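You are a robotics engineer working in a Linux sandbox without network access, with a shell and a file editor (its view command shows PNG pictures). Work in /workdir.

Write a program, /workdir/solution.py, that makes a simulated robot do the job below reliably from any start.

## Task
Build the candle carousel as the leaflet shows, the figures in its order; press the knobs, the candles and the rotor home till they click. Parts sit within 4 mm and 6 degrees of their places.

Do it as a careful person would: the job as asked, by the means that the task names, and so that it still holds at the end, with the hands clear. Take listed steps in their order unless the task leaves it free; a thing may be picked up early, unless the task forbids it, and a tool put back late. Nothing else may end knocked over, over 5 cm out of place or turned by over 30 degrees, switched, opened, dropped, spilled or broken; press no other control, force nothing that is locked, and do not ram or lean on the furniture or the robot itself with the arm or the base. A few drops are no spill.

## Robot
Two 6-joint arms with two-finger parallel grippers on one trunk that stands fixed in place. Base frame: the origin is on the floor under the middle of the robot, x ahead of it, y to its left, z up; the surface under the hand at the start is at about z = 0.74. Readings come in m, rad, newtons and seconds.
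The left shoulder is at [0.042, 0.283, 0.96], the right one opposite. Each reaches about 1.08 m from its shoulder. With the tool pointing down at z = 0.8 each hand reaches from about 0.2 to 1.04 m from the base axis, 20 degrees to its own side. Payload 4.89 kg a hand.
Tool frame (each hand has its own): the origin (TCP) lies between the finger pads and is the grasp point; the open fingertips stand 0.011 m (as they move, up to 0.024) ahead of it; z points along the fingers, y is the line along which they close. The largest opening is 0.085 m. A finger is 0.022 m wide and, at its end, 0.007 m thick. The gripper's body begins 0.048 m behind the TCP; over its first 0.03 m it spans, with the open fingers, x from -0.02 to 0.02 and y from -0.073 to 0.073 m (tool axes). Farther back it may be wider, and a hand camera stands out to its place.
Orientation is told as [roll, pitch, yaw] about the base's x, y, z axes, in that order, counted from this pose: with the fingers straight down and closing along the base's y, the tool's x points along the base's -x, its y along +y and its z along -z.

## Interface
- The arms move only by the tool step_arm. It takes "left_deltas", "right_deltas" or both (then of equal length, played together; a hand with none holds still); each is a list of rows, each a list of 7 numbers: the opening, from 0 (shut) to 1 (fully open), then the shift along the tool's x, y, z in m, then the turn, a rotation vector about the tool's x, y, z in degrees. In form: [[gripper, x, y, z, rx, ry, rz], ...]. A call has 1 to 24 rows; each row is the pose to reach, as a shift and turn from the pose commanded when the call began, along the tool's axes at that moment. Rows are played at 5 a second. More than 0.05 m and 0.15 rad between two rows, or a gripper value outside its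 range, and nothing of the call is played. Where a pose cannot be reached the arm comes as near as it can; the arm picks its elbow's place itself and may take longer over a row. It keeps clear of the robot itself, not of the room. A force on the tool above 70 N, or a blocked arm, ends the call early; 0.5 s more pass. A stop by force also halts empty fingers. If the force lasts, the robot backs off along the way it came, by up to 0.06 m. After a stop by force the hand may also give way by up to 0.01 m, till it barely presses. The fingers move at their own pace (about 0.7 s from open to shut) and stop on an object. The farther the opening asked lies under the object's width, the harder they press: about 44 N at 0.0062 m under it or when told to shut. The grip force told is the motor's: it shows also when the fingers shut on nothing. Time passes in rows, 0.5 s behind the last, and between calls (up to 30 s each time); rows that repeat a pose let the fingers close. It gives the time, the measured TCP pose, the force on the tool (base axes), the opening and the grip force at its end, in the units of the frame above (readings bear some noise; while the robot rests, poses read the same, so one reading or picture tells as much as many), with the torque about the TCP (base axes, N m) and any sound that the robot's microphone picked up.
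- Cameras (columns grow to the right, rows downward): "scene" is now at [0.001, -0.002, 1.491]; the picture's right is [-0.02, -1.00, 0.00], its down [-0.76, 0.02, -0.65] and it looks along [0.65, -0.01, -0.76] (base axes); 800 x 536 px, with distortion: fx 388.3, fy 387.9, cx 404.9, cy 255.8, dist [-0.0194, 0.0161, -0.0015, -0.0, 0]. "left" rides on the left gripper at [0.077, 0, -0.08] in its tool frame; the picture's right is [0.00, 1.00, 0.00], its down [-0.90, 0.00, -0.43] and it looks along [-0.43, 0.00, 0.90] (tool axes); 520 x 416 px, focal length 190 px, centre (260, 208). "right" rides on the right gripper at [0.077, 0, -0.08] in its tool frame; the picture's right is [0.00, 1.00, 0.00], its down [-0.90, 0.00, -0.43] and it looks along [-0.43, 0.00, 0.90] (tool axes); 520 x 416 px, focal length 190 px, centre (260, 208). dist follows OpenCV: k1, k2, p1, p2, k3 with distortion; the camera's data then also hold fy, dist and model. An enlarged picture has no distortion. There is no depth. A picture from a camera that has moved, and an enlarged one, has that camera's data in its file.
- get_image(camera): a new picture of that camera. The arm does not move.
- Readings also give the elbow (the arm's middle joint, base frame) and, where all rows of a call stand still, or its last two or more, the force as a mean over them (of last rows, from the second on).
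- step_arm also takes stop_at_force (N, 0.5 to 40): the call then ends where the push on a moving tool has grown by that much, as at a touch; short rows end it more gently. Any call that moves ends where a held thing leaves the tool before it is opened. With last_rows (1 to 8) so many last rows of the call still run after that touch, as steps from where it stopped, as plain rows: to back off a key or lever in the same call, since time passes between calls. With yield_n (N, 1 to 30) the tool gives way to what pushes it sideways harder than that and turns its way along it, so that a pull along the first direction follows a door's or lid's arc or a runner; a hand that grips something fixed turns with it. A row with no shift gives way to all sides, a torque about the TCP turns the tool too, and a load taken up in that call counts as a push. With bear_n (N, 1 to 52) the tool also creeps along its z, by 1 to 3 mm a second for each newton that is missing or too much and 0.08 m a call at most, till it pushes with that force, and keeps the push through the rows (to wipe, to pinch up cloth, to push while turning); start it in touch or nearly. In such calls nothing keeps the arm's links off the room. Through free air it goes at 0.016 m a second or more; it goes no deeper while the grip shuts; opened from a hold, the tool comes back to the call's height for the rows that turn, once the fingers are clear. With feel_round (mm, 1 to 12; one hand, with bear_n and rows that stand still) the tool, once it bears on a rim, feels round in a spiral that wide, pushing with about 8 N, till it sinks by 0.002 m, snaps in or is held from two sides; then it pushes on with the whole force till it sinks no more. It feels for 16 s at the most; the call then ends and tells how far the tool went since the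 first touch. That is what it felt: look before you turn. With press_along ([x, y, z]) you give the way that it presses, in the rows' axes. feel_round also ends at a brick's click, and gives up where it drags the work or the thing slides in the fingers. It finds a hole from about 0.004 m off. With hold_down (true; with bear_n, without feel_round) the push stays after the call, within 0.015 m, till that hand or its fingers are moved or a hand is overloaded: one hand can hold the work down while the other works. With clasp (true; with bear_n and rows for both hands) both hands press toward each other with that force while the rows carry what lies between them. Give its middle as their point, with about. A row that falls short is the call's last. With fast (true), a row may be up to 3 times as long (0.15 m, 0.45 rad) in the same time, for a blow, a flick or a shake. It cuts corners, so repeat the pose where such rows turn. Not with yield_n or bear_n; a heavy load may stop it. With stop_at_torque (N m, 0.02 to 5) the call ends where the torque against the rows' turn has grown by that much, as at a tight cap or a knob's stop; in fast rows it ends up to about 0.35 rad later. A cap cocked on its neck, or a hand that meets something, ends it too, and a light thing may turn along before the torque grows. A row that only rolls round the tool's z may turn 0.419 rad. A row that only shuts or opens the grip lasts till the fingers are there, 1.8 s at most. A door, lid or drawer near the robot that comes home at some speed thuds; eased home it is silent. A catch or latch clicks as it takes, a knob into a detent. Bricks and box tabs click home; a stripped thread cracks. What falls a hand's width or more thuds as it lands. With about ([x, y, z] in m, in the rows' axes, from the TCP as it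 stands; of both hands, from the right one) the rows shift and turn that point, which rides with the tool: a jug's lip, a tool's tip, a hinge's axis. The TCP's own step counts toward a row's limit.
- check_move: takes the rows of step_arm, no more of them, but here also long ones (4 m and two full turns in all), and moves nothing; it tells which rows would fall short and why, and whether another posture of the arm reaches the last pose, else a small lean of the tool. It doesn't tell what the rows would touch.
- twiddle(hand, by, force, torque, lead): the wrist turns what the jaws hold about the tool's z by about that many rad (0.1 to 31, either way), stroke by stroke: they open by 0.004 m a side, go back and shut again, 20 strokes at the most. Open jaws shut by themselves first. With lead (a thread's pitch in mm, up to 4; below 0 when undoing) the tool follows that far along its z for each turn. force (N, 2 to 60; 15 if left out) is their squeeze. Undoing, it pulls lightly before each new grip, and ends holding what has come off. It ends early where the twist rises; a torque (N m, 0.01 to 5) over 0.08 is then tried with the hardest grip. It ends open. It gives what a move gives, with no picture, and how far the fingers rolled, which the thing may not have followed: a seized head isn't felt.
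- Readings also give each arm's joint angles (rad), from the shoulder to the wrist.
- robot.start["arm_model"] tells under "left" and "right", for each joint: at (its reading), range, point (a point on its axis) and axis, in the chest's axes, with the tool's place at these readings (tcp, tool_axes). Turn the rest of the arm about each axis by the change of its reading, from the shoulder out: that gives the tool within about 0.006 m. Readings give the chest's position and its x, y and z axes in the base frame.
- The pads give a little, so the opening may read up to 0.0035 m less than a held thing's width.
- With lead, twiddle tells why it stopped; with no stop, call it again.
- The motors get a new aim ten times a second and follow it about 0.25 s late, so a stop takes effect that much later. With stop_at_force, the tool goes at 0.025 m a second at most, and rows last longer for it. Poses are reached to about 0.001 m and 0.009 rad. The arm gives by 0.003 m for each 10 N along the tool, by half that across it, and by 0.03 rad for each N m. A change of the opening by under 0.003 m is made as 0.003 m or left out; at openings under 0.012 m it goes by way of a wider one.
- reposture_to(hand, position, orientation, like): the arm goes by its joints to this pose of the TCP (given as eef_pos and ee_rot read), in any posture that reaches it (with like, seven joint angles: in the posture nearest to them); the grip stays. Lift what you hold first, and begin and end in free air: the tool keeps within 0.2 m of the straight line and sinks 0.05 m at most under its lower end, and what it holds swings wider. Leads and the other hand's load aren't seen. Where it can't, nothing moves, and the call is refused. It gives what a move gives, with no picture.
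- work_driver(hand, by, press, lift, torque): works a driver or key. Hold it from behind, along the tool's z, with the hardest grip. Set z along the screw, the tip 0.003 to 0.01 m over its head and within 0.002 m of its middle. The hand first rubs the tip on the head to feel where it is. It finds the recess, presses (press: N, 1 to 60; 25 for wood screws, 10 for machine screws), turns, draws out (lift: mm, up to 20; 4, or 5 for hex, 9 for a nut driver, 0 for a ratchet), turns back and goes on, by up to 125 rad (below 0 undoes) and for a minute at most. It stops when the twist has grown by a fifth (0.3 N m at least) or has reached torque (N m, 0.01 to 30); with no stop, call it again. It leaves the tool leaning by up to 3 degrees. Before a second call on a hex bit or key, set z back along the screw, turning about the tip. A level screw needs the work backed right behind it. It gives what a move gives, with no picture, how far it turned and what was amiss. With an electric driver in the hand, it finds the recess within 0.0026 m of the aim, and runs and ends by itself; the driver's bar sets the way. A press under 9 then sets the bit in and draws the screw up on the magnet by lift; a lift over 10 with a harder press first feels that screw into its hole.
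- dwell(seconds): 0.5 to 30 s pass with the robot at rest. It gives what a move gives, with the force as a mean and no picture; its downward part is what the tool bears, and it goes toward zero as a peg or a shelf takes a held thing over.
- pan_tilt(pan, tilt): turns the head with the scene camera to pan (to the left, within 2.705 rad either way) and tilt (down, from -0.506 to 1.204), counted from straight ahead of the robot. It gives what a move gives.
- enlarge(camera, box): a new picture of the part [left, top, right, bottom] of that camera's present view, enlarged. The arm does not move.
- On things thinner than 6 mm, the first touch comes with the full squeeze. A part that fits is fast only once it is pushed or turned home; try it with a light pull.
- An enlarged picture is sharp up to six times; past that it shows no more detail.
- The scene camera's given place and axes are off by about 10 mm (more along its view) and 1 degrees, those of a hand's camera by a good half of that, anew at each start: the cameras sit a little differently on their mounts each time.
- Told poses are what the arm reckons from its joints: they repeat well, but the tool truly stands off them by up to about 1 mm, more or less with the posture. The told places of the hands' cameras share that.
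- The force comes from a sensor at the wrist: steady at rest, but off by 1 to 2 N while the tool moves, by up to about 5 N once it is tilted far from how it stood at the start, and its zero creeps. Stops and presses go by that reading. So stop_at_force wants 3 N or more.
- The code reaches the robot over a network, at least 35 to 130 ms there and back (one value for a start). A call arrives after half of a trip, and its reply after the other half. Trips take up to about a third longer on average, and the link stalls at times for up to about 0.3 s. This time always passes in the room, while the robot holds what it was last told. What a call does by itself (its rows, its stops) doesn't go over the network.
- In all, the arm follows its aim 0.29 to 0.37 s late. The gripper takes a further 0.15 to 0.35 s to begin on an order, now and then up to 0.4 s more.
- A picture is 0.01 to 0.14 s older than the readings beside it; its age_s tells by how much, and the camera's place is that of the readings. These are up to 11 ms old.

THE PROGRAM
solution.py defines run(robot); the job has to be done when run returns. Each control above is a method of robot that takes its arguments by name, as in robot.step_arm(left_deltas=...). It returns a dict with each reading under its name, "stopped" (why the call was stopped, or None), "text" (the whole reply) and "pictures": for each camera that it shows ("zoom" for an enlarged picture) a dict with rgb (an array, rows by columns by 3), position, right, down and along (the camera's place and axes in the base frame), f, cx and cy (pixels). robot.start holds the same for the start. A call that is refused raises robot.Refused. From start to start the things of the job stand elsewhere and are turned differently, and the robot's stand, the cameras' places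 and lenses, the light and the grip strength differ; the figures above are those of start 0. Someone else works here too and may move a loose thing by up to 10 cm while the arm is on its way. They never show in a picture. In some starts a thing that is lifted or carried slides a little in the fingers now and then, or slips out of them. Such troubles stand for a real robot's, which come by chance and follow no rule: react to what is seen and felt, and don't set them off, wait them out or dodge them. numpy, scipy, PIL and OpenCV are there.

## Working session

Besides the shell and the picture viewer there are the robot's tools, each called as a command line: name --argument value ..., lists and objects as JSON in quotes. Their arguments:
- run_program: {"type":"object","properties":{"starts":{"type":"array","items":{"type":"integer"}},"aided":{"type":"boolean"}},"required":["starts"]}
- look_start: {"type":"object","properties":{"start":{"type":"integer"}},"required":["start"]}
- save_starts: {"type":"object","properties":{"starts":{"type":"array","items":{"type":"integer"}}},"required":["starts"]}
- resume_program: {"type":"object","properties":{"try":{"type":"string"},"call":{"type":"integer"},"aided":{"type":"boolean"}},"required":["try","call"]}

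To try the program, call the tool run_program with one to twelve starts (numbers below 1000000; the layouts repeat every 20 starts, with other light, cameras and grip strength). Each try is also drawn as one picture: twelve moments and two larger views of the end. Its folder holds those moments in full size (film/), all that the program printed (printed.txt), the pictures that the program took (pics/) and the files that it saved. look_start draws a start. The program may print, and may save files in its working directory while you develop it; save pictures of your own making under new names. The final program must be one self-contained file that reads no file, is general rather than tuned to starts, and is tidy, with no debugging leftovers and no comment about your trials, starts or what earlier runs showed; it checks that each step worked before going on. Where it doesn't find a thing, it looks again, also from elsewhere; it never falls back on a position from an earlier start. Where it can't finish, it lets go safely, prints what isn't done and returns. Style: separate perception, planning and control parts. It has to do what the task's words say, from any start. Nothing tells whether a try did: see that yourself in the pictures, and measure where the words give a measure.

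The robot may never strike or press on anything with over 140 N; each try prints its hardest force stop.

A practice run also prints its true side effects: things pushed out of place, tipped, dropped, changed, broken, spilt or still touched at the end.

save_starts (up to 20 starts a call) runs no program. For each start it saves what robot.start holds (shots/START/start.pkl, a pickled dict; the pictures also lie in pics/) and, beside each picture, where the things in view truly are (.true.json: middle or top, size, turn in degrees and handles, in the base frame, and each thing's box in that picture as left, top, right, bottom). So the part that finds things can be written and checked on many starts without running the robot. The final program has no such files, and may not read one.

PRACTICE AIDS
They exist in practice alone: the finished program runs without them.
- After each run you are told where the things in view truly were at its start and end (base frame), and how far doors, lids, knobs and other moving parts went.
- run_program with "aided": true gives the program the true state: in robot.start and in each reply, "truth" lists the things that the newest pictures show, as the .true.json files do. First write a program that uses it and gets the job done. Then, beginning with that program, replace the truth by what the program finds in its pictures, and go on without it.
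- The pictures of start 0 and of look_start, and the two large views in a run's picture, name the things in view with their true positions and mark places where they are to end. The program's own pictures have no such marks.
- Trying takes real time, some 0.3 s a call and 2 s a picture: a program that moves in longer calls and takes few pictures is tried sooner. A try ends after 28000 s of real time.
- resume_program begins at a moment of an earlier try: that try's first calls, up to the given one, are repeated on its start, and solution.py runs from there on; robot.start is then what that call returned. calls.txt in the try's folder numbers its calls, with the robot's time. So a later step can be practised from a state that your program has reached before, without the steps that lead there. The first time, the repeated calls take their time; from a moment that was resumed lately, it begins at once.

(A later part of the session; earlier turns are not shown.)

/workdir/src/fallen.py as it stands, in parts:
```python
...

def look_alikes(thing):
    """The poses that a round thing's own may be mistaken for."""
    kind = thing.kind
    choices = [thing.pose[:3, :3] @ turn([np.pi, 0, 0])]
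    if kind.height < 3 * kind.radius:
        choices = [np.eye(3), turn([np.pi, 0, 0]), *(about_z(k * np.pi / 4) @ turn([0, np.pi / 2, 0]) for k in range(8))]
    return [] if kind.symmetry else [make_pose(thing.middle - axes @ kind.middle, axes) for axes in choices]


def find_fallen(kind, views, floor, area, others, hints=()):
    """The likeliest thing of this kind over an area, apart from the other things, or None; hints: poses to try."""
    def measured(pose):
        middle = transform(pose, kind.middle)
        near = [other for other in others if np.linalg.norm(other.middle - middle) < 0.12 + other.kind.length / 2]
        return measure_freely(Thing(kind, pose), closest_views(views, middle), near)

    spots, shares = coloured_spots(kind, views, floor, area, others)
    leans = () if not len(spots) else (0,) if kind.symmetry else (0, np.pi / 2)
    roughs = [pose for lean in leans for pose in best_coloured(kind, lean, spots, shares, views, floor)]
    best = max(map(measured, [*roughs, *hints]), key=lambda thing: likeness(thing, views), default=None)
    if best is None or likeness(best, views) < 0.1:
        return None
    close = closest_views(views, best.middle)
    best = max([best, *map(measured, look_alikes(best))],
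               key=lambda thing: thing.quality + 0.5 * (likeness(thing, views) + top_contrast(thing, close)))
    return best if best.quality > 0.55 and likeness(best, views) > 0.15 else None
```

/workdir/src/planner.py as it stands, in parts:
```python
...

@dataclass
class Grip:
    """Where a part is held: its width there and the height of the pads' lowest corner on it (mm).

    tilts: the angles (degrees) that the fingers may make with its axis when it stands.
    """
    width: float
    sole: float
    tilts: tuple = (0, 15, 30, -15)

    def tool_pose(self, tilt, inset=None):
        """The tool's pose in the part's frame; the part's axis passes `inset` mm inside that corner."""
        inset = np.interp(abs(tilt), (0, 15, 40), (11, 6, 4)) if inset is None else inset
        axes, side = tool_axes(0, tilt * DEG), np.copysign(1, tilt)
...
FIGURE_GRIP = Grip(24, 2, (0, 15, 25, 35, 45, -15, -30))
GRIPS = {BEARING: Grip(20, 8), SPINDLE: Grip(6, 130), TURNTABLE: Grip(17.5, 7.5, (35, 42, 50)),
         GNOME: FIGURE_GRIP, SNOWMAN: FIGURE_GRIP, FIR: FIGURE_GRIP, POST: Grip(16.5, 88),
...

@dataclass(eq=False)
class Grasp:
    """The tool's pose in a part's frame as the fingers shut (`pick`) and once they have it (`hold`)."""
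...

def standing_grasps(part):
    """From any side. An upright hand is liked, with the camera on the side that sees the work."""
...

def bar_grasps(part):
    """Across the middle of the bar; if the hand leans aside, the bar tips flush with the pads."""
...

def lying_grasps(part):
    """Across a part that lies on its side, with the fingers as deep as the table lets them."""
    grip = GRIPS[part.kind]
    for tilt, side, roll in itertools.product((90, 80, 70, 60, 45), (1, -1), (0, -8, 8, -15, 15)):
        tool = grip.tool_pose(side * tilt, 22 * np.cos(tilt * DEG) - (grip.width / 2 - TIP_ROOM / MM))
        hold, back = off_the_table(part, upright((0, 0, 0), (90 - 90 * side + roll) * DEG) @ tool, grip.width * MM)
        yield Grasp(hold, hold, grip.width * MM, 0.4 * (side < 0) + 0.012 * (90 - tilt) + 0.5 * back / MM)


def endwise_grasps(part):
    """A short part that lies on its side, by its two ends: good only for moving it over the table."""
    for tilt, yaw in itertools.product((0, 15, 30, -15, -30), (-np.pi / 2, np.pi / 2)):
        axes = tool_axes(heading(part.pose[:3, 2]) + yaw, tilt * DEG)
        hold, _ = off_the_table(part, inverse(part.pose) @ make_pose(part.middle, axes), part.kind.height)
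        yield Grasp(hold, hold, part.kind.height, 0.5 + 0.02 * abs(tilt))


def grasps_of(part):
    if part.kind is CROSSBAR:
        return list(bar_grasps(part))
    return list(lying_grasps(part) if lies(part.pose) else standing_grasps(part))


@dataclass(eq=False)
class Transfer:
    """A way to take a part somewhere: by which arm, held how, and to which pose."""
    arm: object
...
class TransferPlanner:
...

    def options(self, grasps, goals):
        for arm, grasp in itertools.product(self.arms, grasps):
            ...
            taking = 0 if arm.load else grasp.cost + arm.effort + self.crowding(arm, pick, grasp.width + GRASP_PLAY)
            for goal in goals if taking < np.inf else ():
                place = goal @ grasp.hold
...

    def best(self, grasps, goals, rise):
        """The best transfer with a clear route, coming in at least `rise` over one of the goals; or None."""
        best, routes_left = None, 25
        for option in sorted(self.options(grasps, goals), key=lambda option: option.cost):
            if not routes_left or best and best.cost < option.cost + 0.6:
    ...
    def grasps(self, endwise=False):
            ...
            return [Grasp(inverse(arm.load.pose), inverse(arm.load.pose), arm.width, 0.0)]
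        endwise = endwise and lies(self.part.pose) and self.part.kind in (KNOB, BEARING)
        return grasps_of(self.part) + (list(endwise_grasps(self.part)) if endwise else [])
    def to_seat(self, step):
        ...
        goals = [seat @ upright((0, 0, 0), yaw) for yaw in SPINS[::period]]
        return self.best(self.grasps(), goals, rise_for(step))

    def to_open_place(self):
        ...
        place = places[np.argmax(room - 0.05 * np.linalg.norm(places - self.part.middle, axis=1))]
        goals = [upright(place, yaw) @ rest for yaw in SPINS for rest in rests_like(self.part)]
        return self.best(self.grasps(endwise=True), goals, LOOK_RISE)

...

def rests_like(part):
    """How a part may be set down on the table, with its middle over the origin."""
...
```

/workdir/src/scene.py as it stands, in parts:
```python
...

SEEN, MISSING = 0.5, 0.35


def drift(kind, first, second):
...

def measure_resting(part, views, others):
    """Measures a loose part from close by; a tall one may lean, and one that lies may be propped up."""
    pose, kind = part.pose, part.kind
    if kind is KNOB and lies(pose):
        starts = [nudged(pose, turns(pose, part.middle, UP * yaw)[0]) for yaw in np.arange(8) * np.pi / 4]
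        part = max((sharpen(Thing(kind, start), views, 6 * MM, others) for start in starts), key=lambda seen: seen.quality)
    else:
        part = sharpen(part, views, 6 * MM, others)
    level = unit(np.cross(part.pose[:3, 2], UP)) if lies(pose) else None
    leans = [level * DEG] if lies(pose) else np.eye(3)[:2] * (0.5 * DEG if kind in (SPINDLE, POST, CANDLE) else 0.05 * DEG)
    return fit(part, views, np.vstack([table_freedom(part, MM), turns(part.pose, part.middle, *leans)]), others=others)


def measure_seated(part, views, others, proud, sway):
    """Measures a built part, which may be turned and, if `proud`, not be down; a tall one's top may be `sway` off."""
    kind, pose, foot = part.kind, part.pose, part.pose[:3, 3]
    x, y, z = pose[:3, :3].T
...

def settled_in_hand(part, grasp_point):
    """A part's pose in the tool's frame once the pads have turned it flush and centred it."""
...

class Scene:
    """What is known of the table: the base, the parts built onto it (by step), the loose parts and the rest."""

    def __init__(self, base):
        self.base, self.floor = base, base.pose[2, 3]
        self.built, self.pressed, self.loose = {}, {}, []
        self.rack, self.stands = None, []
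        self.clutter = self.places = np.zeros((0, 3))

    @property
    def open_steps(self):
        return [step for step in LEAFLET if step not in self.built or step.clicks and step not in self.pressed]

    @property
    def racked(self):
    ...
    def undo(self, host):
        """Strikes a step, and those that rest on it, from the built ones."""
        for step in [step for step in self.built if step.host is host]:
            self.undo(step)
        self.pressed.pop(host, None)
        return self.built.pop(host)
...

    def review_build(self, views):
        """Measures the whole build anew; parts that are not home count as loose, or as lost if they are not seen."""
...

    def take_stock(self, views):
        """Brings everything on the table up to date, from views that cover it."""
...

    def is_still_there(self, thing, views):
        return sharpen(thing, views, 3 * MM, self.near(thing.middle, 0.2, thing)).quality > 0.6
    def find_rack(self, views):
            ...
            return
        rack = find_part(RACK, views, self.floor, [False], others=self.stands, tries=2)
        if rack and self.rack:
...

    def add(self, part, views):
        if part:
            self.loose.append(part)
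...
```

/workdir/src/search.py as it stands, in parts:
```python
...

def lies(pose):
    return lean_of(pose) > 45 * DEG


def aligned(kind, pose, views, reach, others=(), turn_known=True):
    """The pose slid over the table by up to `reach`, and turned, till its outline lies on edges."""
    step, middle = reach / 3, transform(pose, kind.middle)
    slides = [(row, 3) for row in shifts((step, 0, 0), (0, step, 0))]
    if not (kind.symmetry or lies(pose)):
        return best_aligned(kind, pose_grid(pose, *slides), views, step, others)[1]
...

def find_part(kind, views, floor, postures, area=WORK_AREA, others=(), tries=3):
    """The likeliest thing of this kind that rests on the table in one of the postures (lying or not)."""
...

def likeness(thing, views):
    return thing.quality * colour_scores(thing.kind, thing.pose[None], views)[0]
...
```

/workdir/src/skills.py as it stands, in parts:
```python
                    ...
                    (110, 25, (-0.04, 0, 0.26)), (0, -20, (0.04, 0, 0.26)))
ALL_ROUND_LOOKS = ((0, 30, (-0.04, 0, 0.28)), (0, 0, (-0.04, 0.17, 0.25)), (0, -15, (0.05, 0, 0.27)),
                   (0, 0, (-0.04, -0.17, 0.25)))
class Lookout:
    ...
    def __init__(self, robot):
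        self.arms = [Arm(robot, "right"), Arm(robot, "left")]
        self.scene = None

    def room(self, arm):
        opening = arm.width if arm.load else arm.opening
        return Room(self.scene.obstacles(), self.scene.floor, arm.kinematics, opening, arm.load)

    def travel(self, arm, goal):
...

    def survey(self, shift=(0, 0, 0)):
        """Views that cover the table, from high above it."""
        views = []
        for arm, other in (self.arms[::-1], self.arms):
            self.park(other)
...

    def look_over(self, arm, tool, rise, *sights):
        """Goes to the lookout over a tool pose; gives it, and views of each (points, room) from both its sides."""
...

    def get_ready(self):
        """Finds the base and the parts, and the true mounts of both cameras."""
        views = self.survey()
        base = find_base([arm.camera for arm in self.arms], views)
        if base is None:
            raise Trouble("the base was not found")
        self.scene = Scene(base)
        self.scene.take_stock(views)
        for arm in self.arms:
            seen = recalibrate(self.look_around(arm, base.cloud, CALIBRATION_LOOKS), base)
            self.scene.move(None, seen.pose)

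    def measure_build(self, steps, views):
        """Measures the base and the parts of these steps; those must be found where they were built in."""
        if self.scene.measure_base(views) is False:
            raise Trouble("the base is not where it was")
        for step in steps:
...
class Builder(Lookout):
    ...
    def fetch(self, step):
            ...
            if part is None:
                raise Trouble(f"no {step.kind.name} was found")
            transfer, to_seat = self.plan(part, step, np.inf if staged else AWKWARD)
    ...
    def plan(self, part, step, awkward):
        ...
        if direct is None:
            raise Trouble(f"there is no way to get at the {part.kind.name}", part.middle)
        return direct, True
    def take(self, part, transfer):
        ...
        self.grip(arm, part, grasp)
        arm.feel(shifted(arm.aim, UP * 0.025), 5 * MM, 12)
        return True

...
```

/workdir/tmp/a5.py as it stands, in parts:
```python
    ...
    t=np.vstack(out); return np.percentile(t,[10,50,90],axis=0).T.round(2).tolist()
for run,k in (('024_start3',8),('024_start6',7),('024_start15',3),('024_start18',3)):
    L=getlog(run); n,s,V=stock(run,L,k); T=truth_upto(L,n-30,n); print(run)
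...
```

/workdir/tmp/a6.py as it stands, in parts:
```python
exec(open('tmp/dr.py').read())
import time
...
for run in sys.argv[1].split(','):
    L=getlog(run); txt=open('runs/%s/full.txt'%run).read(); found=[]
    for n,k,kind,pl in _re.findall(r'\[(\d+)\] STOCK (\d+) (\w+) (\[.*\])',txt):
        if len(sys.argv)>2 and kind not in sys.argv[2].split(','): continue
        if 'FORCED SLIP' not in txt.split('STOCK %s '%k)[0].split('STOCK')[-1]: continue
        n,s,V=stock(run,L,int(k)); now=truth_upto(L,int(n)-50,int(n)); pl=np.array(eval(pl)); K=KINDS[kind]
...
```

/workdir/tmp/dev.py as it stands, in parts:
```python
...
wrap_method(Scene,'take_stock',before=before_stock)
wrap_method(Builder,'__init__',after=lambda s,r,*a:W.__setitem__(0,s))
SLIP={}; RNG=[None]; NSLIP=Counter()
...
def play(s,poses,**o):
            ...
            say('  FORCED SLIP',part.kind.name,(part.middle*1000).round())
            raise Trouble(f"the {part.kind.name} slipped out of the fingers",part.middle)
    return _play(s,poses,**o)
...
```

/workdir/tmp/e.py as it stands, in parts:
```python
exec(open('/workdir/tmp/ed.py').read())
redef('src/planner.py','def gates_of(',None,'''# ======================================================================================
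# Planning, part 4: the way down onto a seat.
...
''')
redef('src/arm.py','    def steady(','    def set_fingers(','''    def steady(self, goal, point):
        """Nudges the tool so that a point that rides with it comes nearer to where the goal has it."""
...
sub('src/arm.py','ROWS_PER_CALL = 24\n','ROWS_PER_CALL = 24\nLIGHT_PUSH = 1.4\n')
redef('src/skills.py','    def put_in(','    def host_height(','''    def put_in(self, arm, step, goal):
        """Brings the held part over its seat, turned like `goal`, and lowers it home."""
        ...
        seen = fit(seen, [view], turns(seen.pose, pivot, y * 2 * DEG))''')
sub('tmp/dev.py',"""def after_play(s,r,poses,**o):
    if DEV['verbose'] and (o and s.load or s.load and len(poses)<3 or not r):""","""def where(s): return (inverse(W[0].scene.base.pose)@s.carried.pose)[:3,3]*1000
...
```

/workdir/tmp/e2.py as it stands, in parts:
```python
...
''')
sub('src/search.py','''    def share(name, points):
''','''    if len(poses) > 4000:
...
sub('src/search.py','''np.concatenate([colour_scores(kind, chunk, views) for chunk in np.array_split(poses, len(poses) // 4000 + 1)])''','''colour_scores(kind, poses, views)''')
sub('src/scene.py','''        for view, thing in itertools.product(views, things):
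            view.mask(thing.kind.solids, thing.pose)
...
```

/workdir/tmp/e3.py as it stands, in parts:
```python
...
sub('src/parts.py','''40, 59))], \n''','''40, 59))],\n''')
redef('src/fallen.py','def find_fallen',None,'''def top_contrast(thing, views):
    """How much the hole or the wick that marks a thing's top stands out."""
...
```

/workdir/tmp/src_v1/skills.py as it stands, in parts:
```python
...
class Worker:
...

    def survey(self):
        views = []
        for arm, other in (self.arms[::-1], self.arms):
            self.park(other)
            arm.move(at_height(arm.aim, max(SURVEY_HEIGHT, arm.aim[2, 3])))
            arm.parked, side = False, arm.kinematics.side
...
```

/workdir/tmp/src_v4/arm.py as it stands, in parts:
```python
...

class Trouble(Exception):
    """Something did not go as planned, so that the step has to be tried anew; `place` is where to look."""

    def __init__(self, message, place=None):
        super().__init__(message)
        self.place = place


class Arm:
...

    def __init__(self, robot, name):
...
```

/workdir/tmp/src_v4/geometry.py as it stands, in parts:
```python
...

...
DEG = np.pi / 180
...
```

```bash
cd /workdir; cp -r src tmp/src_v5; cat > tmp/e1.py <<'EOF'
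exec(open('/workdir/tmp/ed.py').read())
# ---- fallen
redef('src/fallen.py','def look_alikes',None,'''def look_alikes(thing):
    """The poses that a round thing's own may be mistaken for."""
    kind = thing.kind
    choices = [thing.pose[:3, :3] @ END_OVER_END]
    if kind.height < 3 * kind.radius:
        choices = [np.eye(3), END_OVER_END, *(about_z(k * np.pi / 4) @ turn([0, np.pi / 2, 0]) for k in range(8))]
    return [] if kind.symmetry else [make_pose(thing.middle - axes @ kind.middle, axes) for axes in choices]


def merit(thing, views):
    """How well a thing fits the views, by its edges, its colours and the mark on its top."""
    if thing.kind is not BEARING and stands_on_head(thing.pose):
        return 0.0
    return thing.quality + 0.5 * (likeness(thing, views) + top_contrast(thing, closest_views(views, thing.middle)))


def measure_anyhow(kind, pose, views, others):
    middle = transform(pose, kind.middle)
    near = [other for other in others if np.linalg.norm(other.middle - middle) < 0.12 + other.kind.length / 2]
    return measure_freely(Thing(kind, pose), closest_views(views, middle), near)


def best_way_round(thing, views, others):
    """The thing measured in that of its look-alike poses which fits best; None if none fits."""
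    best = max((measure_anyhow(thing.kind, pose, views, others) for pose in (thing.pose, *look_alikes(thing))),
               key=lambda seen: merit(seen, views))
    return best if best.quality > 0.55 and likeness(best, views) > 0.15 else None


def find_fallen(kind, views, floor, area, others, hints):
    """The likeliest thing of this kind over an area, apart from the other things, or None; hints: poses to try."""
    spots, shares = coloured_spots(kind, views, floor, area, others)
    leans = () if not len(spots) else (0,) if kind.symmetry else (0, np.pi / 2)
    roughs = [pose for lean in leans for pose in best_coloured(kind, lean, spots, shares, views, floor)]
    best = max((measure_anyhow(kind, pose, views, others) for pose in (*roughs, *hints)),
               key=lambda thing: likeness(thing, views), default=None)
    return best_way_round(best, views, others) if best and likeness(best, views) > 0.1 else None
''')
sub('src/geometry.py','''def upright(''','''def lies(pose):
    return lean_of(pose) > 45 * DEG


def stands_on_head(pose):
    return lean_of(pose) > 135 * DEG


def upright(''')
sub('src/geometry.py','UP = np.array([0.0, 0.0, 1.0])\n','UP = np.array([0.0, 0.0, 1.0])\nEND_OVER_END = np.diag([1.0, -1.0, -1.0])\n')
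sub('src/search.py','''def lies(pose):
    return lean_of(pose) > 45 * DEG


''','')
# ---- scene
sub('src/scene.py','SEEN, MISSING = 0.5, 0.35\n','SEEN, MISSING = 0.5, 0.35\nROLLING_REACH = 0.25\n')
redef('src/scene.py','class Scene:','    @property\n    def open_steps','''class Scene:
    """What is known of the table: the base, the parts built onto it (by step), the loose parts and the rest.

    lost: parts where they were last known to be; headroom: how tall they may stand, till they have been looked for.
    """

    def __init__(self, base):
        self.base, self.floor = base, base.pose[2, 3]
        self.built, self.pressed, self.loose = {}, {}, []
        self.lost, self.headroom, self.reach = [], 0.0, ROLLING_REACH
        self.rack, self.stands = None, []
        self.clutter = self.places = np.zeros((0, 3))

''')
redef('src/scene.py','    def review_build','    def settle','''    def find_base(self, views):
        """Finds the base anew after it has been moved; tells whether it did."""
        base = find_part(BASE, views, self.floor, False, others=self.stands, tries=2)
        if base:
            self.move(None, nearest_turn(base, self.base.pose))
        return bool(base)

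    def review_build(self, views):
        """Measures all built parts anew; those that are not home count as loose, or as lost if they are not seen."""
        for step in LEAFLET:
            found = self.measure_built(step, views, proud=True) if step in self.built else None
            if found and self.is_home(step):
                self.settle(step)
            elif found is False:
                self.lose(self.undo(step))
            elif found and not self.pressed.get(step):
                self.loose.append(self.undo(step))

''')
sub('src/scene.py','''        """Strikes a step, and those that rest on it, from the built ones."""
        for step in [step for step in self.built if step.host is host]:
            self.undo(step)
''','''        """Strikes a step from the built ones and gives its part; the parts that rest on it count as lost."""
        for step in [step for step in self.built if step.host is host]:
            self.lose(self.undo(step))
''')
redef('src/scene.py','    def take_stock','    def is_still_there','''    def lose(self, part):
        self.lost.append(part)
        self.headroom = max(self.headroom, RACK.height + part.kind.length)

    def take_stock(self, views):
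        """Brings everything on the table up to date, from views that cover it; gives the lost parts that it found."""
        grid, on_table = table_top(views, self.floor)
        self.stands = find_stands(views, grid, on_table)
        self.mask(views, [self.base, *self.built.values(), *self.stands])
        self.find_rack(views)
        there = [part for part in self.loose if part.quality and part in self.racked or self.is_still_there(part, views)]
        self.lost, self.loose = self.lost + [part for part in self.loose if part not in there], list(there)
        for kind in sorted(self.wanted, key=lambda kind: -kind.length):
            self.loose += filter(None, [self.search(kind, views)])
        self.mask(views, self.things)
        self.places = grid[::4, ::4][ndimage.binary_erosion(on_table, iterations=24)[::4, ::4]]
        clutter = find_clutter(views, grid, on_table)
        known = cKDTree(np.vstack([thing.cloud[:, :2] for thing in (self.base, *self.built.values(), *self.loose)]))
        self.clutter, self.headroom = clutter[known.query(clutter[:, :2])[0] > 10 * MM], 0.0
        return [part for part in self.loose if part not in there and self.last_seen(part.kind)]

    def last_seen(self, kind):
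        return [part for part in self.lost if part.kind is kind]

    def search(self, kind, views):
        """Looks for a part all over the table, or, if one of its kind was lost, for a fallen one around there."""
        lost, area = self.last_seen(kind), WORK_AREA
        if lost:
            places = np.array([part.middle[:2] for part in lost])
            area = np.clip([places.min(axis=0) - self.reach, places.max(axis=0) + self.reach], *WORK_AREA)
        self.mask(views, self.things)
        resting = find_part(kind, views, self.floor, kind is KNOB, area, self.stands)
        if resting and not lost:
            return resting
        self.mask(views, [thing for thing in self.things if thing.kind.colour == kind.colour])
        hints = [part.pose for part in lost if all(drift(kind, part.pose, thing.pose) > 10 * MM for thing in self.things)]
        fallen = find_fallen(kind, views, self.floor, area, self.things, hints)
        return max(filter(None, (resting, fallen)), key=lambda part: merit(part, views), default=None)

    def confirm(self, part, views):
        """Measures a part that was lost and found, in close views; it is lost again if they do not show it."""
        self.loose.remove(part)
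        self.mask(views, [thing for thing in self.things if thing.kind.colour == part.kind.colour])
        self.loose[:0] = filter(None, [best_way_round(part, views, self.things)])

    def close_search(self):
        """Forgets where the parts were lost that have been found; the others will be looked for farther off."""
        self.lost = [part for part in self.lost if part.kind in self.wanted]
        self.reach = self.reach + 0.15 if self.lost else ROLLING_REACH

''')
sub('src/scene.py','find_part(RACK, views, self.floor, [False],','find_part(RACK, views, self.floor, False,')
redef('src/scene.py','\n    def add(self',None,'')
redef('src/search.py','def find_part','def likeness','''def find_part(kind, views, floor, lying, area=WORK_AREA, others=(), tries=3):
    """The likeliest thing of this kind that stands, or lies, on the table; or None."""
    found = []
    for _, rough in candidates(kind, lying, views, floor, area, tries):
        middle = make_pose(transform(rough, kind.middle))
        for yaw in (0, np.pi) if lying else (0,):
            pose = middle @ upright((0, 0, 0), yaw) @ inverse(middle) @ rough
            thing = sharpen(Thing(kind, pose), views, max(6 * MM, kind.radius / 7), others, turn_known=False)
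            found.append((likeness(thing, views), thing))
    score, thing = max(found, key=lambda pair: pair[0], default=(0, None))
    return thing if score > 0.25 else None


''')
redef('src/scene.py','def measure_resting','def measure_seated','''def measure_resting(part, views, others):
    """Measures a loose part from close by; a tall one may lean, and one that has fallen may be propped up."""
    pose, kind = part.pose, part.kind
    if kind is KNOB and lies(pose):
        starts = [nudged(pose, turns(pose, part.middle, UP * yaw)[0]) for yaw in np.arange(8) * np.pi / 4]
        part = max((sharpen(Thing(kind, start), views, 6 * MM, others) for start in starts), key=lambda seen: seen.quality)
    else:
        part = sharpen(part, views, 6 * MM, others)
    if lean_of(pose) > 3 * DEG:
        leans = [unit(np.cross(part.pose[:3, 2], UP)) * DEG] if kind is KNOB else np.eye(3)[:2] * 2 * DEG
    else:
        leans = np.eye(3)[:2] * (0.5 if kind in (SPINDLE, POST, CANDLE) else 0.05) * DEG
    return fit(part, views, np.vstack([table_freedom(part, MM), turns(part.pose, part.middle, *leans)]), others=others)


''')
# ---- arm
redef('src/arm.py','class Trouble','class Arm','''class Trouble(Exception):
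    """Something did not go as planned, so that the step has to be tried anew; `part` is a loose part to look for."""

    def __init__(self, message, part=None):
        super().__init__(message)
        self.part = part


class Slip(Trouble):
    """A part has left the fingers."""


''')
sub('src/arm.py','''                raise Trouble(f"the {part.kind.name} slipped out of the fingers", part.middle)''','''                raise Slip(f"the {part.kind.name} slipped out of the fingers", part)''')
sub('src/arm.py','''            reply = self.robot.step_arm(**self.deltas(chunk), **options)
''','''            try:
                reply = self.robot.step_arm(**self.deltas(chunk), **options)
            except self.robot.Refused as refusal:
                raise Trouble(f"a move was refused ({refusal})") from refusal
''')
# ---- skills
t=open('/workdir/src/skills.py').read().replace('", part.middle)','", part)'); open('/workdir/src/skills.py','w').write(t)
sub('src/skills.py','''        self.scene = None

    def room(self, arm):
        opening = arm.width if arm.load else arm.opening
        return Room(self.scene.obstacles(), self.scene.floor, arm.kinematics, opening, arm.load)
''','''        self.scene, self.surveys = None, 0

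    @property
    def sidestep(self):
        """A shift that differs from one survey to the next, so that each looks from elsewhere."""
        return about_z(2.4 * self.surveys) @ (0.04 * bool(self.surveys), 0, 0)

    def room(self, arm):
        opening = arm.width if arm.load else arm.opening
        return Room(self.scene.obstacles(), self.scene.floor + self.scene.headroom, arm.kinematics, opening, arm.load)
''')
sub('src/skills.py','''    def survey(self, shift=(0, 0, 0)):
        """Views that cover the table, from high above it."""
        views = []
''','''    def survey(self):
        """Views that cover the table, from high above it."""
        views, shift = [], self.sidestep
        self.surveys += 1
''')
sub('src/skills.py','''    def look_over(self''','''    def look_about(self, arm, place, radius):
        """Wide views of the table around a place."""
        middle = np.r_[place[:2], self.scene.floor] + self.sidestep
        return self.look_around(arm, middle + circle(radius, 0), ALL_ROUND_LOOKS)

    def look_over(self''')
redef('src/skills.py','    def get_ready','    def measure_build','''    def get_ready(self):
        """Finds the base and the parts, and the true mounts of both cameras."""
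        views = self.survey()
        base = find_base([arm.camera for arm in self.arms], views)
        if base is None:
            raise Trouble("the base was not found")
        self.scene = Scene(base)
        self.scene.take_stock(views)
        for arm in self.arms:
            seen = recalibrate(self.look_around(arm, base.cloud, CALIBRATION_LOOKS), base)
            if seen.quality < 0.7:
                raise Trouble("the close views of the base do not agree")
            self.scene.move(None, seen.pose)
        self.ready = True

''')
sub('src/skills.py','self.scene, self.surveys = None, 0','self.scene, self.ready, self.surveys = None, False, 0')
sub('src/skills.py','''raise Trouble(f"no {step.kind.name} was found")''','''raise Trouble(f"no {step.kind.name} was found", next(iter(self.scene.last_seen(step.kind)), None))''')
sub('src/skills.py','''        arm.feel(shifted(arm.aim, UP * 0.025), 5 * MM, 12)
''','''        arm.feel(shifted(arm.aim, 0.025 * (UP if lies(part.pose) else part.pose[:3, 2])), 5 * MM, 12)
''')
# ---- job
redef('src/job.py','class Job',None,'''class Job(Builder):
    @property
    def working_arm(self):
        return max(self.arms, key=lambda arm: (bool(arm.load), not arm.parked))

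    @property
    def open_steps(self):
        return self.scene.open_steps if self.ready else LEAFLET

    def draw_back(self, arm):
        """Takes the hand, with its load, slowly up and out of the work."""
        for top in self.room(arm).tops(arm.aim)[:1]:
            if top[2, 3] > arm.aim[2, 3]:
                arm.feel(top, 5 * MM, 15)

    def inspect(self, arm):
        """Looks at the build from all round and strikes the steps whose parts are not home; gives the views."""
        scene = self.scene
        for _ in range(2):
            views = self.look_around(arm, scene.build_cloud, INSPECTION_LOOKS)
            if scene.measure_base(views):
                scene.review_build(views)
                return views
            scene.find_base(self.look_about(arm, scene.base.middle, 0.22))
        raise Trouble("the base was not found")

    def recover(self, trouble):
        """Takes a fresh look at the build and, unless a part is in hand, at the table."""
        arm, scene = self.working_arm, self.scene
        if isinstance(trouble, Slip):
            scene.lose(trouble.part)
            scene.lose(Thing(trouble.part.kind, arm.taken_from))
            arm.set_fingers(arm.load_width + RELEASE_PLAY)
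        self.draw_back(arm)
        views = self.look_about(arm, trouble.part.middle, 0.15) if trouble.part else []
        views += self.inspect(arm)
        if not arm.load and (scene.wanted or trouble.part):
            for part in scene.take_stock(views + self.survey()):
                scene.confirm(part, self.look_closely(part))
            scene.close_search()

    def look_closely(self, part):
        """Views of a part from all round, by the arm on its side."""
        arm = max(self.arms, key=lambda arm: arm.kinematics.side * part.middle[1])
        return self.look_around(arm, part.cloud, CLOSE_LOOKS)

    def work(self):
        """Builds till an inspection finds all parts home, or till a step has failed too often."""
        failures, trouble = Counter(), None
        while max(failures.values(), default=0) < TRIES_PER_STEP:
            try:
                if not self.ready:
                    self.get_ready()
                elif trouble:
                    self.recover(trouble)
                while self.open_steps:
                    self.build(self.open_steps[0])
                self.inspect(self.working_arm)
                if not self.open_steps:
                    return
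                raise Trouble("not all parts are home")
            except Trouble as newest:
                print(f"Trouble: {newest}.")
                failures[next(iter(self.open_steps), None)] += 1
                trouble = newest

    def finish(self):
        """Sets down what is still in hand, takes both hands clear, and tells what is left to do."""
        for arm in self.arms * 3:
            try:
                if arm.load:
                    self.put_away(arm)
                self.park(arm)
            except Trouble as trouble:
                print(f"Trouble: {trouble}.")
        left = ", ".join(step.kind.name for step in self.open_steps)
        print(f"Not done: {left}." if left else "The carousel is built.")


def run(robot):
    job = Job(robot)
    job.work()
    job.finish()
''')
sub('src/skills.py','ALL_ROUND_LOOKS = ','''CLOSE_LOOKS = ((-90, 20, (-0.04, 0, 0.18)), (0, 20, (-0.04, 0, 0.18)), (90, 20, (-0.04, 0, 0.18)),
               (0, -35, (0.02, 0, 0.18)))
ALL_ROUND_LOOKS = ''')
# ---- planner
redef('src/planner.py','@dataclass\nclass Grip','    def tool_pose','''@dataclass
class Grip:
    """Where a part is held: its width there and the height of the pads' lowest corner on it (mm).

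    tilts: the angles (degrees) that the fingers may make with its axis when it stands;
    lower_soles: where else it may be held when it lies.
    """
    width: float
    sole: float
    tilts: tuple = (0, 15, 30, -15)
    lower_soles: tuple = ()

''')
redef('src/planner.py','GRIPS = {','@dataclass(eq=False)\nclass Grasp','''GRIPS = {BEARING: Grip(20, 8), SPINDLE: Grip(6, 130, lower_soles=(100, 70, 40)), TURNTABLE: Grip(17.5, 7.5, (35, 42, 50)),
         GNOME: FIGURE_GRIP, SNOWMAN: FIGURE_GRIP, FIR: FIGURE_GRIP, POST: Grip(16.5, 88, lower_soles=(62, 36)),
         CROSSBAR: Grip(24, 2, (0, 15, -15)), KNOB: Grip(18, 2), CANDLE: Grip(14, 34, lower_soles=(20,)),
         ROTOR: Grip(16, 24, (0, 15, -15))}


''')
redef('src/planner.py','def standing_grasps','def bar_grasps','''def standing_grasps(grip):
    """From any side. An upright hand is liked, with the camera on the side that sees the work."""
    for tilt, spin in itertools.product(grip.tilts, SPINS):
        hold = upright((0, 0, 0), spin) @ grip.tool_pose(tilt)
        yield Grasp(hold, hold, grip.width * MM, 0.4 * (tilt < 0) + 0.006 * abs(tilt))


def headstand_grasps(part):
    """So far aslant that the part can be laid on its side."""
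    over = make_pose(UP * part.kind.height, END_OVER_END)
    for grasp in standing_grasps(replace(GRIPS[part.kind], sole=3, tilts=(45, -45))):
        yield replace(grasp, pick=over @ grasp.pick, hold=over @ grasp.hold)


''')
redef('src/planner.py','def lying_grasps','def endwise_grasps','''def lying_grasps(part):
    """Across a part that lies on its side, with the fingers as deep as the table lets them."""
    grip, down = GRIPS[part.kind], heading(-part.pose[2, :2])
    for rank, sole in enumerate((grip.sole, *grip.lower_soles)):
        height = transform(part.pose, UP * (sole + 11) * MM)[2] - part.cloud[:, 2].min()
        depth = np.clip(height / MM, grip.width / 2, max(grip.width / 2, 9)) - TIP_ROOM / MM
        for tilt, side, roll in itertools.product((90, 80, 70, 60, 45), (1, -1), (0, -8, 8, -15, 15)):
            tool = replace(grip, sole=sole).tool_pose(side * tilt, 22 * np.cos(tilt * DEG) - depth)
            tool = upright((0, 0, 0), down + (90 - 90 * side + roll) * DEG) @ tool
            hold, back = off_the_table(part, tool, grip.width * MM)
            cost = 0.4 * (side < 0) + 0.012 * (90 - tilt) + 0.5 * back / MM + 0.3 * rank
            yield Grasp(hold, hold, grip.width * MM, cost)


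''')
redef('src/planner.py','def grasps_of','@dataclass(eq=False)\nclass Transfer','''def grasps_of(part):
    if part.kind is CROSSBAR:
        return list(bar_grasps(part))
    if stands_on_head(part.pose):
        return list(headstand_grasps(part))
    return list(lying_grasps(part) if lies(part.pose) else standing_grasps(GRIPS[part.kind]))


''')
sub('src/planner.py','''    def options(self, grasps, goals):''','''    def options(self, grasps, goals_for):''')
sub('src/planner.py','for goal in goals if taking < np.inf else ():','for goal in goals_for(grasp) if taking < np.inf else ():')
sub('src/planner.py','''    def best(self, grasps, goals, rise):
        """The best transfer with a clear route, coming in at least `rise` over one of the goals; or None."""''','''    def best(self, grasps, goals_for, rise):
        """The best transfer with a clear route, coming in at least `rise` over one of a grasp's goals; or None."""''')
sub('src/planner.py','sorted(self.options(grasps, goals),','sorted(self.options(grasps, goals_for),')
sub('src/planner.py','return self.best(self.grasps(), goals, rise_for(step))','return self.best(self.grasps(), lambda grasp: goals, rise_for(step))')
sub('src/planner.py','''        goals = [upright(place, yaw) @ rest for yaw in SPINS for rest in rests_like(self.part)]
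        return self.best(self.grasps(endwise=True), goals, LOOK_RISE)''','''        goals = [upright(place, yaw) for yaw in SPINS]
        return self.best(self.grasps(endwise=True), lambda grasp: goals @ rest_for(self.part, grasp), LOOK_RISE)''')
redef('src/planner.py','def rests_like','# =====','''def rest_for(part, grasp):
    """How a part that is held so is set down on the table, with its middle over the origin."""
    if part.kind.symmetry or not lies(part.pose) and part.kind not in (SPINDLE, POST, CANDLE):
        return np.eye(4)
    return lying_pose(part.kind) @ upright((0, 0, 0), -heading(grasp.hold[:3, 2]))


''')
sub('src/planner.py','endwise = endwise and lies(self.part.pose) and self.part.kind in (KNOB, BEARING)','endwise = endwise and self.part.kind in (KNOB, BEARING) and abs(self.part.pose[2, 2]) < 0.5')
sub('src/geometry.py','from dataclasses import dataclass','from dataclasses import dataclass, replace')
# dev
sub('tmp/dev.py','raise Trouble(f"the {part.kind.name} slipped out of the fingers",part.middle)','raise Slip(f"the {part.kind.name} slipped out of the fingers",part)')
sub('tmp/dev.py',"wrap_method(Builder,'__init__'","""def after_confirm(s,r,part,views):
    new=[t for t in s.loose if t.kind is part.kind and np.linalg.norm(t.middle-part.middle)<.02]
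    say('  CONFIRM',part.kind.name,len(views),(part.middle*1000).round(),'lean %.0f q%.2f'%(lean_of(part.pose)/DEG,part.quality),'->',[((t.middle*1000).round().tolist(),round(lean_of(t.pose)/DEG),round(float(t.quality),2)) for t in new])
    with open('confirm_%d.pkl'%PX[0].n,'wb') as f: P_(f).dump((PX[0].n,(s,part,[vrec(v) for v in views])))
wrap_method(Scene,'confirm',after=after_confirm)
wrap_method(Builder,'__init__'""")
EOF
python tmp/e1.py && ./mk "" && grep -n "rests_like\|\.place\b" src/*.py | grep -v "step.place\|figure.place"
```

```text
2687 lines
```

```bash
cd /workdir; cat > tmp/a7.py <<'EOF'
# plans for fallen parts of the 024 runs
exec(open('tmp/dr.py').read())
import time,copy
M.DEV['verbose']=False; M.fit=M._fit
cache='tmp/fallen024.pkl'
if not os.path.exists(cache):
    out=[]
    for run in ['024_start3','024_start15','024_start18','024_start6']:
        L=getlog(run); txt=open('runs/%s/full.txt'%run).read(); found=[]
        for n,k,kind,pl in _re.findall(r'\[(\d+)\] STOCK (\d+) (\w+) (\[.*\])',txt):
            if 'FORCED SLIP' not in txt.split('STOCK %s '%k)[0].split('STOCK')[-1]: continue
            n,s,V=stock(run,L,int(k)); pl=np.array(eval(pl)); K=KINDS[kind]
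            found=[f for f in found if s.is_still_there(f,V)]; others=s.things+found
            s.mask(V,[t for t in others if t.kind.colour==K.colour])
            t=find_fallen(K,V,s.floor,pl[:2]+[[-.25],[.25]],others,[])
            if t: out.append((run,k,s,t,list(found))); found.append(t)
    P_(open(cache,'wb')).dump(out)
out=U_(open(cache,'rb')).load()
for run,k,s,t,found in out:
    if len(sys.argv)>1 and t.kind.name not in sys.argv[1].split(','): continue
    job=state(run,'r1'); arms=job.arms
    for a in arms: a.load=None; a.aim=make_pose(PARKING_PLACE*(1,a.kinematics.side,1),tool_axes(0)); a.parked=True; a.failed_at=[]
    s=copy.copy(s); s.built={}; s.lost=[]; s.headroom=0
    step=[x for x in LEAFLET if x.kind is t.kind][0]
    for x in LEAFLET[:LEAFLET.index(step)]: s.built[x]=Thing(x.kind,s.seat(x))
    s.loose=[t]+[p for p in s.loose]
    res=''; t0=time.time()
    for hop in range(3):
        pl=TransferPlanner(arms,s,t); d=pl.to_seat(step)
        if d and (d.cost<3 or hop): res+=' direct %s %s->%s %.1f'%(d.arm.name,eul(t.pose@d.grasp.pick),eul(d.goal@d.grasp.hold),d.cost); break
        st=pl.to_open_place()
        if st and (d is None or st.cost<d.cost-1): res+=' (%s) stage %s %.1f;'%(d and round(d.cost,1),eul(t.pose@st.grasp.pick),st.cost); t=Thing(t.kind,st.goal); s.loose[0]=t
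        elif d: res+=' awkward %s->%s %.1f'%(eul(t.pose@d.grasp.pick),eul(d.goal@d.grasp.hold),d.cost); break
        else: res+=' NO WAY'; break
    print(run[9:],k,t.kind.name,'lean %.0f z%.0f'%(lean_of(out[[o[:2] for o in out].index((run,k))][3].pose)/DEG,(out[[o[:2] for o in out].index((run,k))][3].middle[2]-.74)*1000),res,'%.0fs'%(time.time()-t0),flush=True)
EOF
timeout 570 python tmp/a7.py
```

```text
3 2 candle lean 0 z37  direct left -18/30/0->-22/30/-0 1.0 1s
3 3 post lean 90 z28  NO WAY 1s
3 4 spindle lean 82 z18  direct left 115/-2/15->89/80/0 1.6 2s
3 5 gnome lean 0 z26  direct right 92/35/0->68/35/-0 1.1 1s
3 6 bearing lean 94 z11  direct left -73/24/0->-89/-70/-0 2.1 1s
3 7 candle lean 0 z53  direct left -86/15/0->-22/15/-0 0.8 1s
3 8 post lean 77 z23  direct left 82/-16/15->-57/60/-0 1.9 4s
3 9 snowman lean 0 z25  direct right -59/35/0->-52/35/-0 1.1 1s
3 10 fir lean 0 z26  direct left -175/35/0->-172/35/0 1.2 1s
3 11 knob lean 91 z9  direct right -116/-11/0->-1/80/-0 1.1 2s
3 12 crossbar lean 0 z6  direct left 84/-0/0->98/-0/0 0.7 0s
3 13 rotor lean 0 z21  direct left -75/-0/0->-67/0/-0 0.5 0s
3 14 turntable lean 0 z12  direct left -14/42/0->-7/42/-0 1.2 0s
15 2 candle lean 0 z39  direct left -5/15/0->-9/15/-0 0.7 1s
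15 3 post lean 90 z9  direct left 69/-10/0->-122/80/0 1.4 3s
15 4 spindle lean 0 z93  direct right 72/-0/0->67/-0/-0 0.5 0s
15 6 bearing lean 0 z9  direct right -19/-0/0->-23/0/-0 0.6 1s
15 9 snowman lean 0 z43  NO WAY 1s
15 10 knob lean 89 z9  direct left 17/-1/-0->41/-90/-0 1.3 1s
15 11 crossbar lean 0 z6  direct right 88/15/8->97/15/-0 2.5 0s
15 12 rotor lean 0 z21  direct left -71/-0/0->-83/0/0 0.5 0s
15 13 turntable lean 0 z14  direct left 11/42/0->-8/42/-0 1.2 1s
18 2 candle lean 1 z38  direct left -3/15/-1->-15/15/0 0.7 1s
18 3 post lean 0 z79  direct right 40/-0/0->45/-0/0 0.6 1s
18 5 gnome lean 96 z28  NO WAY 0s
18 6 bearing lean 90 z10  direct right -142/-45/0->180/45/-0 1.3 1s
18 7 candle lean 90 z7  direct right 170/-30/-0->24/60/0 1.3 5s
18 8 post lean 0 z80  direct right 46/-0/0->45/-0/0 0.6 1s
18 9 snowman lean 0 z24  direct right -63/35/0->-60/35/-0 1.1 1s
18 10 knob lean 90 z9  direct right 87/-20/0->6/70/0 1.2 1s
18 12 rotor lean 0 z20  direct left 107/-0/0->120/0/0 0.6 0s
18 13 turntable lean 0 z12  direct left -87/42/0->-75/42/-0 1.2 0s
18 14 candle lean 0 z38  direct left 12/15/0->-15/15/0 0.8 1s
6 2 candle lean 0 z39  direct right 3/30/-0->-89/30/-0 1.0 1s
6 3 post lean 0 z94  direct right 58/-0/-0->46/0/0 0.6 0s
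6 4 spindle lean 91 z9  direct right 160/-21/0->115/70/0 1.7 1s
6 7 post lean 92 z10  direct right 161/-22/0->150/70/0 1.4 2s
6 8 snowman lean 0 z44  direct right 153/45/0->180/45/0 1.7 1s
6 9 rotor lean 0 z21  direct right 87/-0/0->75/-0/0 0.5 0s
6 10 candle lean 91 z6  direct right -6/11/0->-6/-80/0 1.5 2s
```

```bash
cd /workdir; cat > tmp/a8.py <<'EOF'
exec(open('tmp/dr.py').read())
out=U_(open('tmp/fallen024.pkl','rb')).load()
for run,k,s,t,found in out:
    p=transform(inverse(s.base.pose),t.middle)*1000
    if np.hypot(*p[:2])<150: print(run,k,t.kind.name,p,'r %.0f'%np.hypot(*p[:2]),(inverse(s.base.pose)@t.pose)[:3,2])
EOF
python tmp/a8.py
```

```text
024_start3 4 spindle [-97.9 -59.3  18. ] r 114 [1.  0.2 0.1]
024_start3 8 post [-102.9  -29.4   23.1] r 107 [ 0.9 -0.3  0.2]
024_start15 9 snowman [-29.7 -12.8  42.6] r 32 [-0. -0.  1.]
024_start15 11 crossbar [ -37.4 -123.8    5.6] r 129 [-0. -0.  1.]
024_start18 5 gnome [-18.9  33.1  28.4] r 38 [ 0.6 -0.8 -0.1]
024_start6 4 spindle [109.4 -56.7   8.3] r 123 [-0.9  0.3 -0. ]
```

```bash
cd /workdir; cat > tmp/a8.py <<'EOF'
exec(open('tmp/dr.py').read())
import copy
out=U_(open('tmp/fallen024.pkl','rb')).load()
run,k,s,t,found=[o for o in out if o[:2]==('024_start3','3')][0]
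R=inverse(s.rack.pose)
print('post',transform(R,t.middle)*1000,(R@t.pose)[:3,2]*100)
for p in s.loose: print(p.kind.name,transform(R,p.middle)*1000)
arms=state(run,'r1').arms
for a in arms: a.load=None; a.aim=make_pose(PARKING_PLACE*(1,a.kinematics.side,1),tool_axes(0)); a.parked=True; a.failed_at=[]
s.lost=[];s.headroom=0
for drop in (0,1):
  if drop: s.loose=[p for p in s.loose if p.kind is not SPINDLE]
  s.loose=[t]+[p for p in s.loose if p is not t]
  pl=TransferPlanner(arms,s,t); G=pl.grasps()
  for a in arms:
    c=np.array([pl.crowding(a,t.pose@g.pick,g.width+GRASP_PLAY) for g in G]); print(a.name,np.isfinite(c).sum(),np.sort(c)[:5])
  st=pl.to_open_place(); print(st and st.cost)
EOF
python tmp/a8.py
```

```text
post [13.1 29.9 30. ] [85.4 52.1  0.4]
spindle [ 0.   0.  92.5]
post [69.  0. 79.]
candle [-23.   51.5  38. ]
candle [23.  51.5 38. ]
candle [69.  51.5 38. ]
crossbar [274.8   5.2   5.7]
rotor [513.6 126.   21.7]
turntable [484.5 306.8  13.4]
snowman [-78.  330.8  25.8]
fir [112.6 223.   24. ]
gnome [ 23.2 293.5  26.1]
bearing [116.9 101.1  10.1]
knob [159.  300.    8.5]
knob [294.2 340.1   7.8]
right 0 [inf inf inf inf inf]
left 0 [inf inf inf inf inf]
None
right 6 [1.7 1.8 1.8 1.9 1.9]
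left 0 [inf inf inf inf inf]
4.215484053102707
```

```bash
cd /workdir; ./mk "DEV['keys']=('Trouble','Error','NOT','END','TOP','WANTED','Not done'); DEV['maxrec']=12; DEV['slip']=0.3"
```

```text
2687 lines
```

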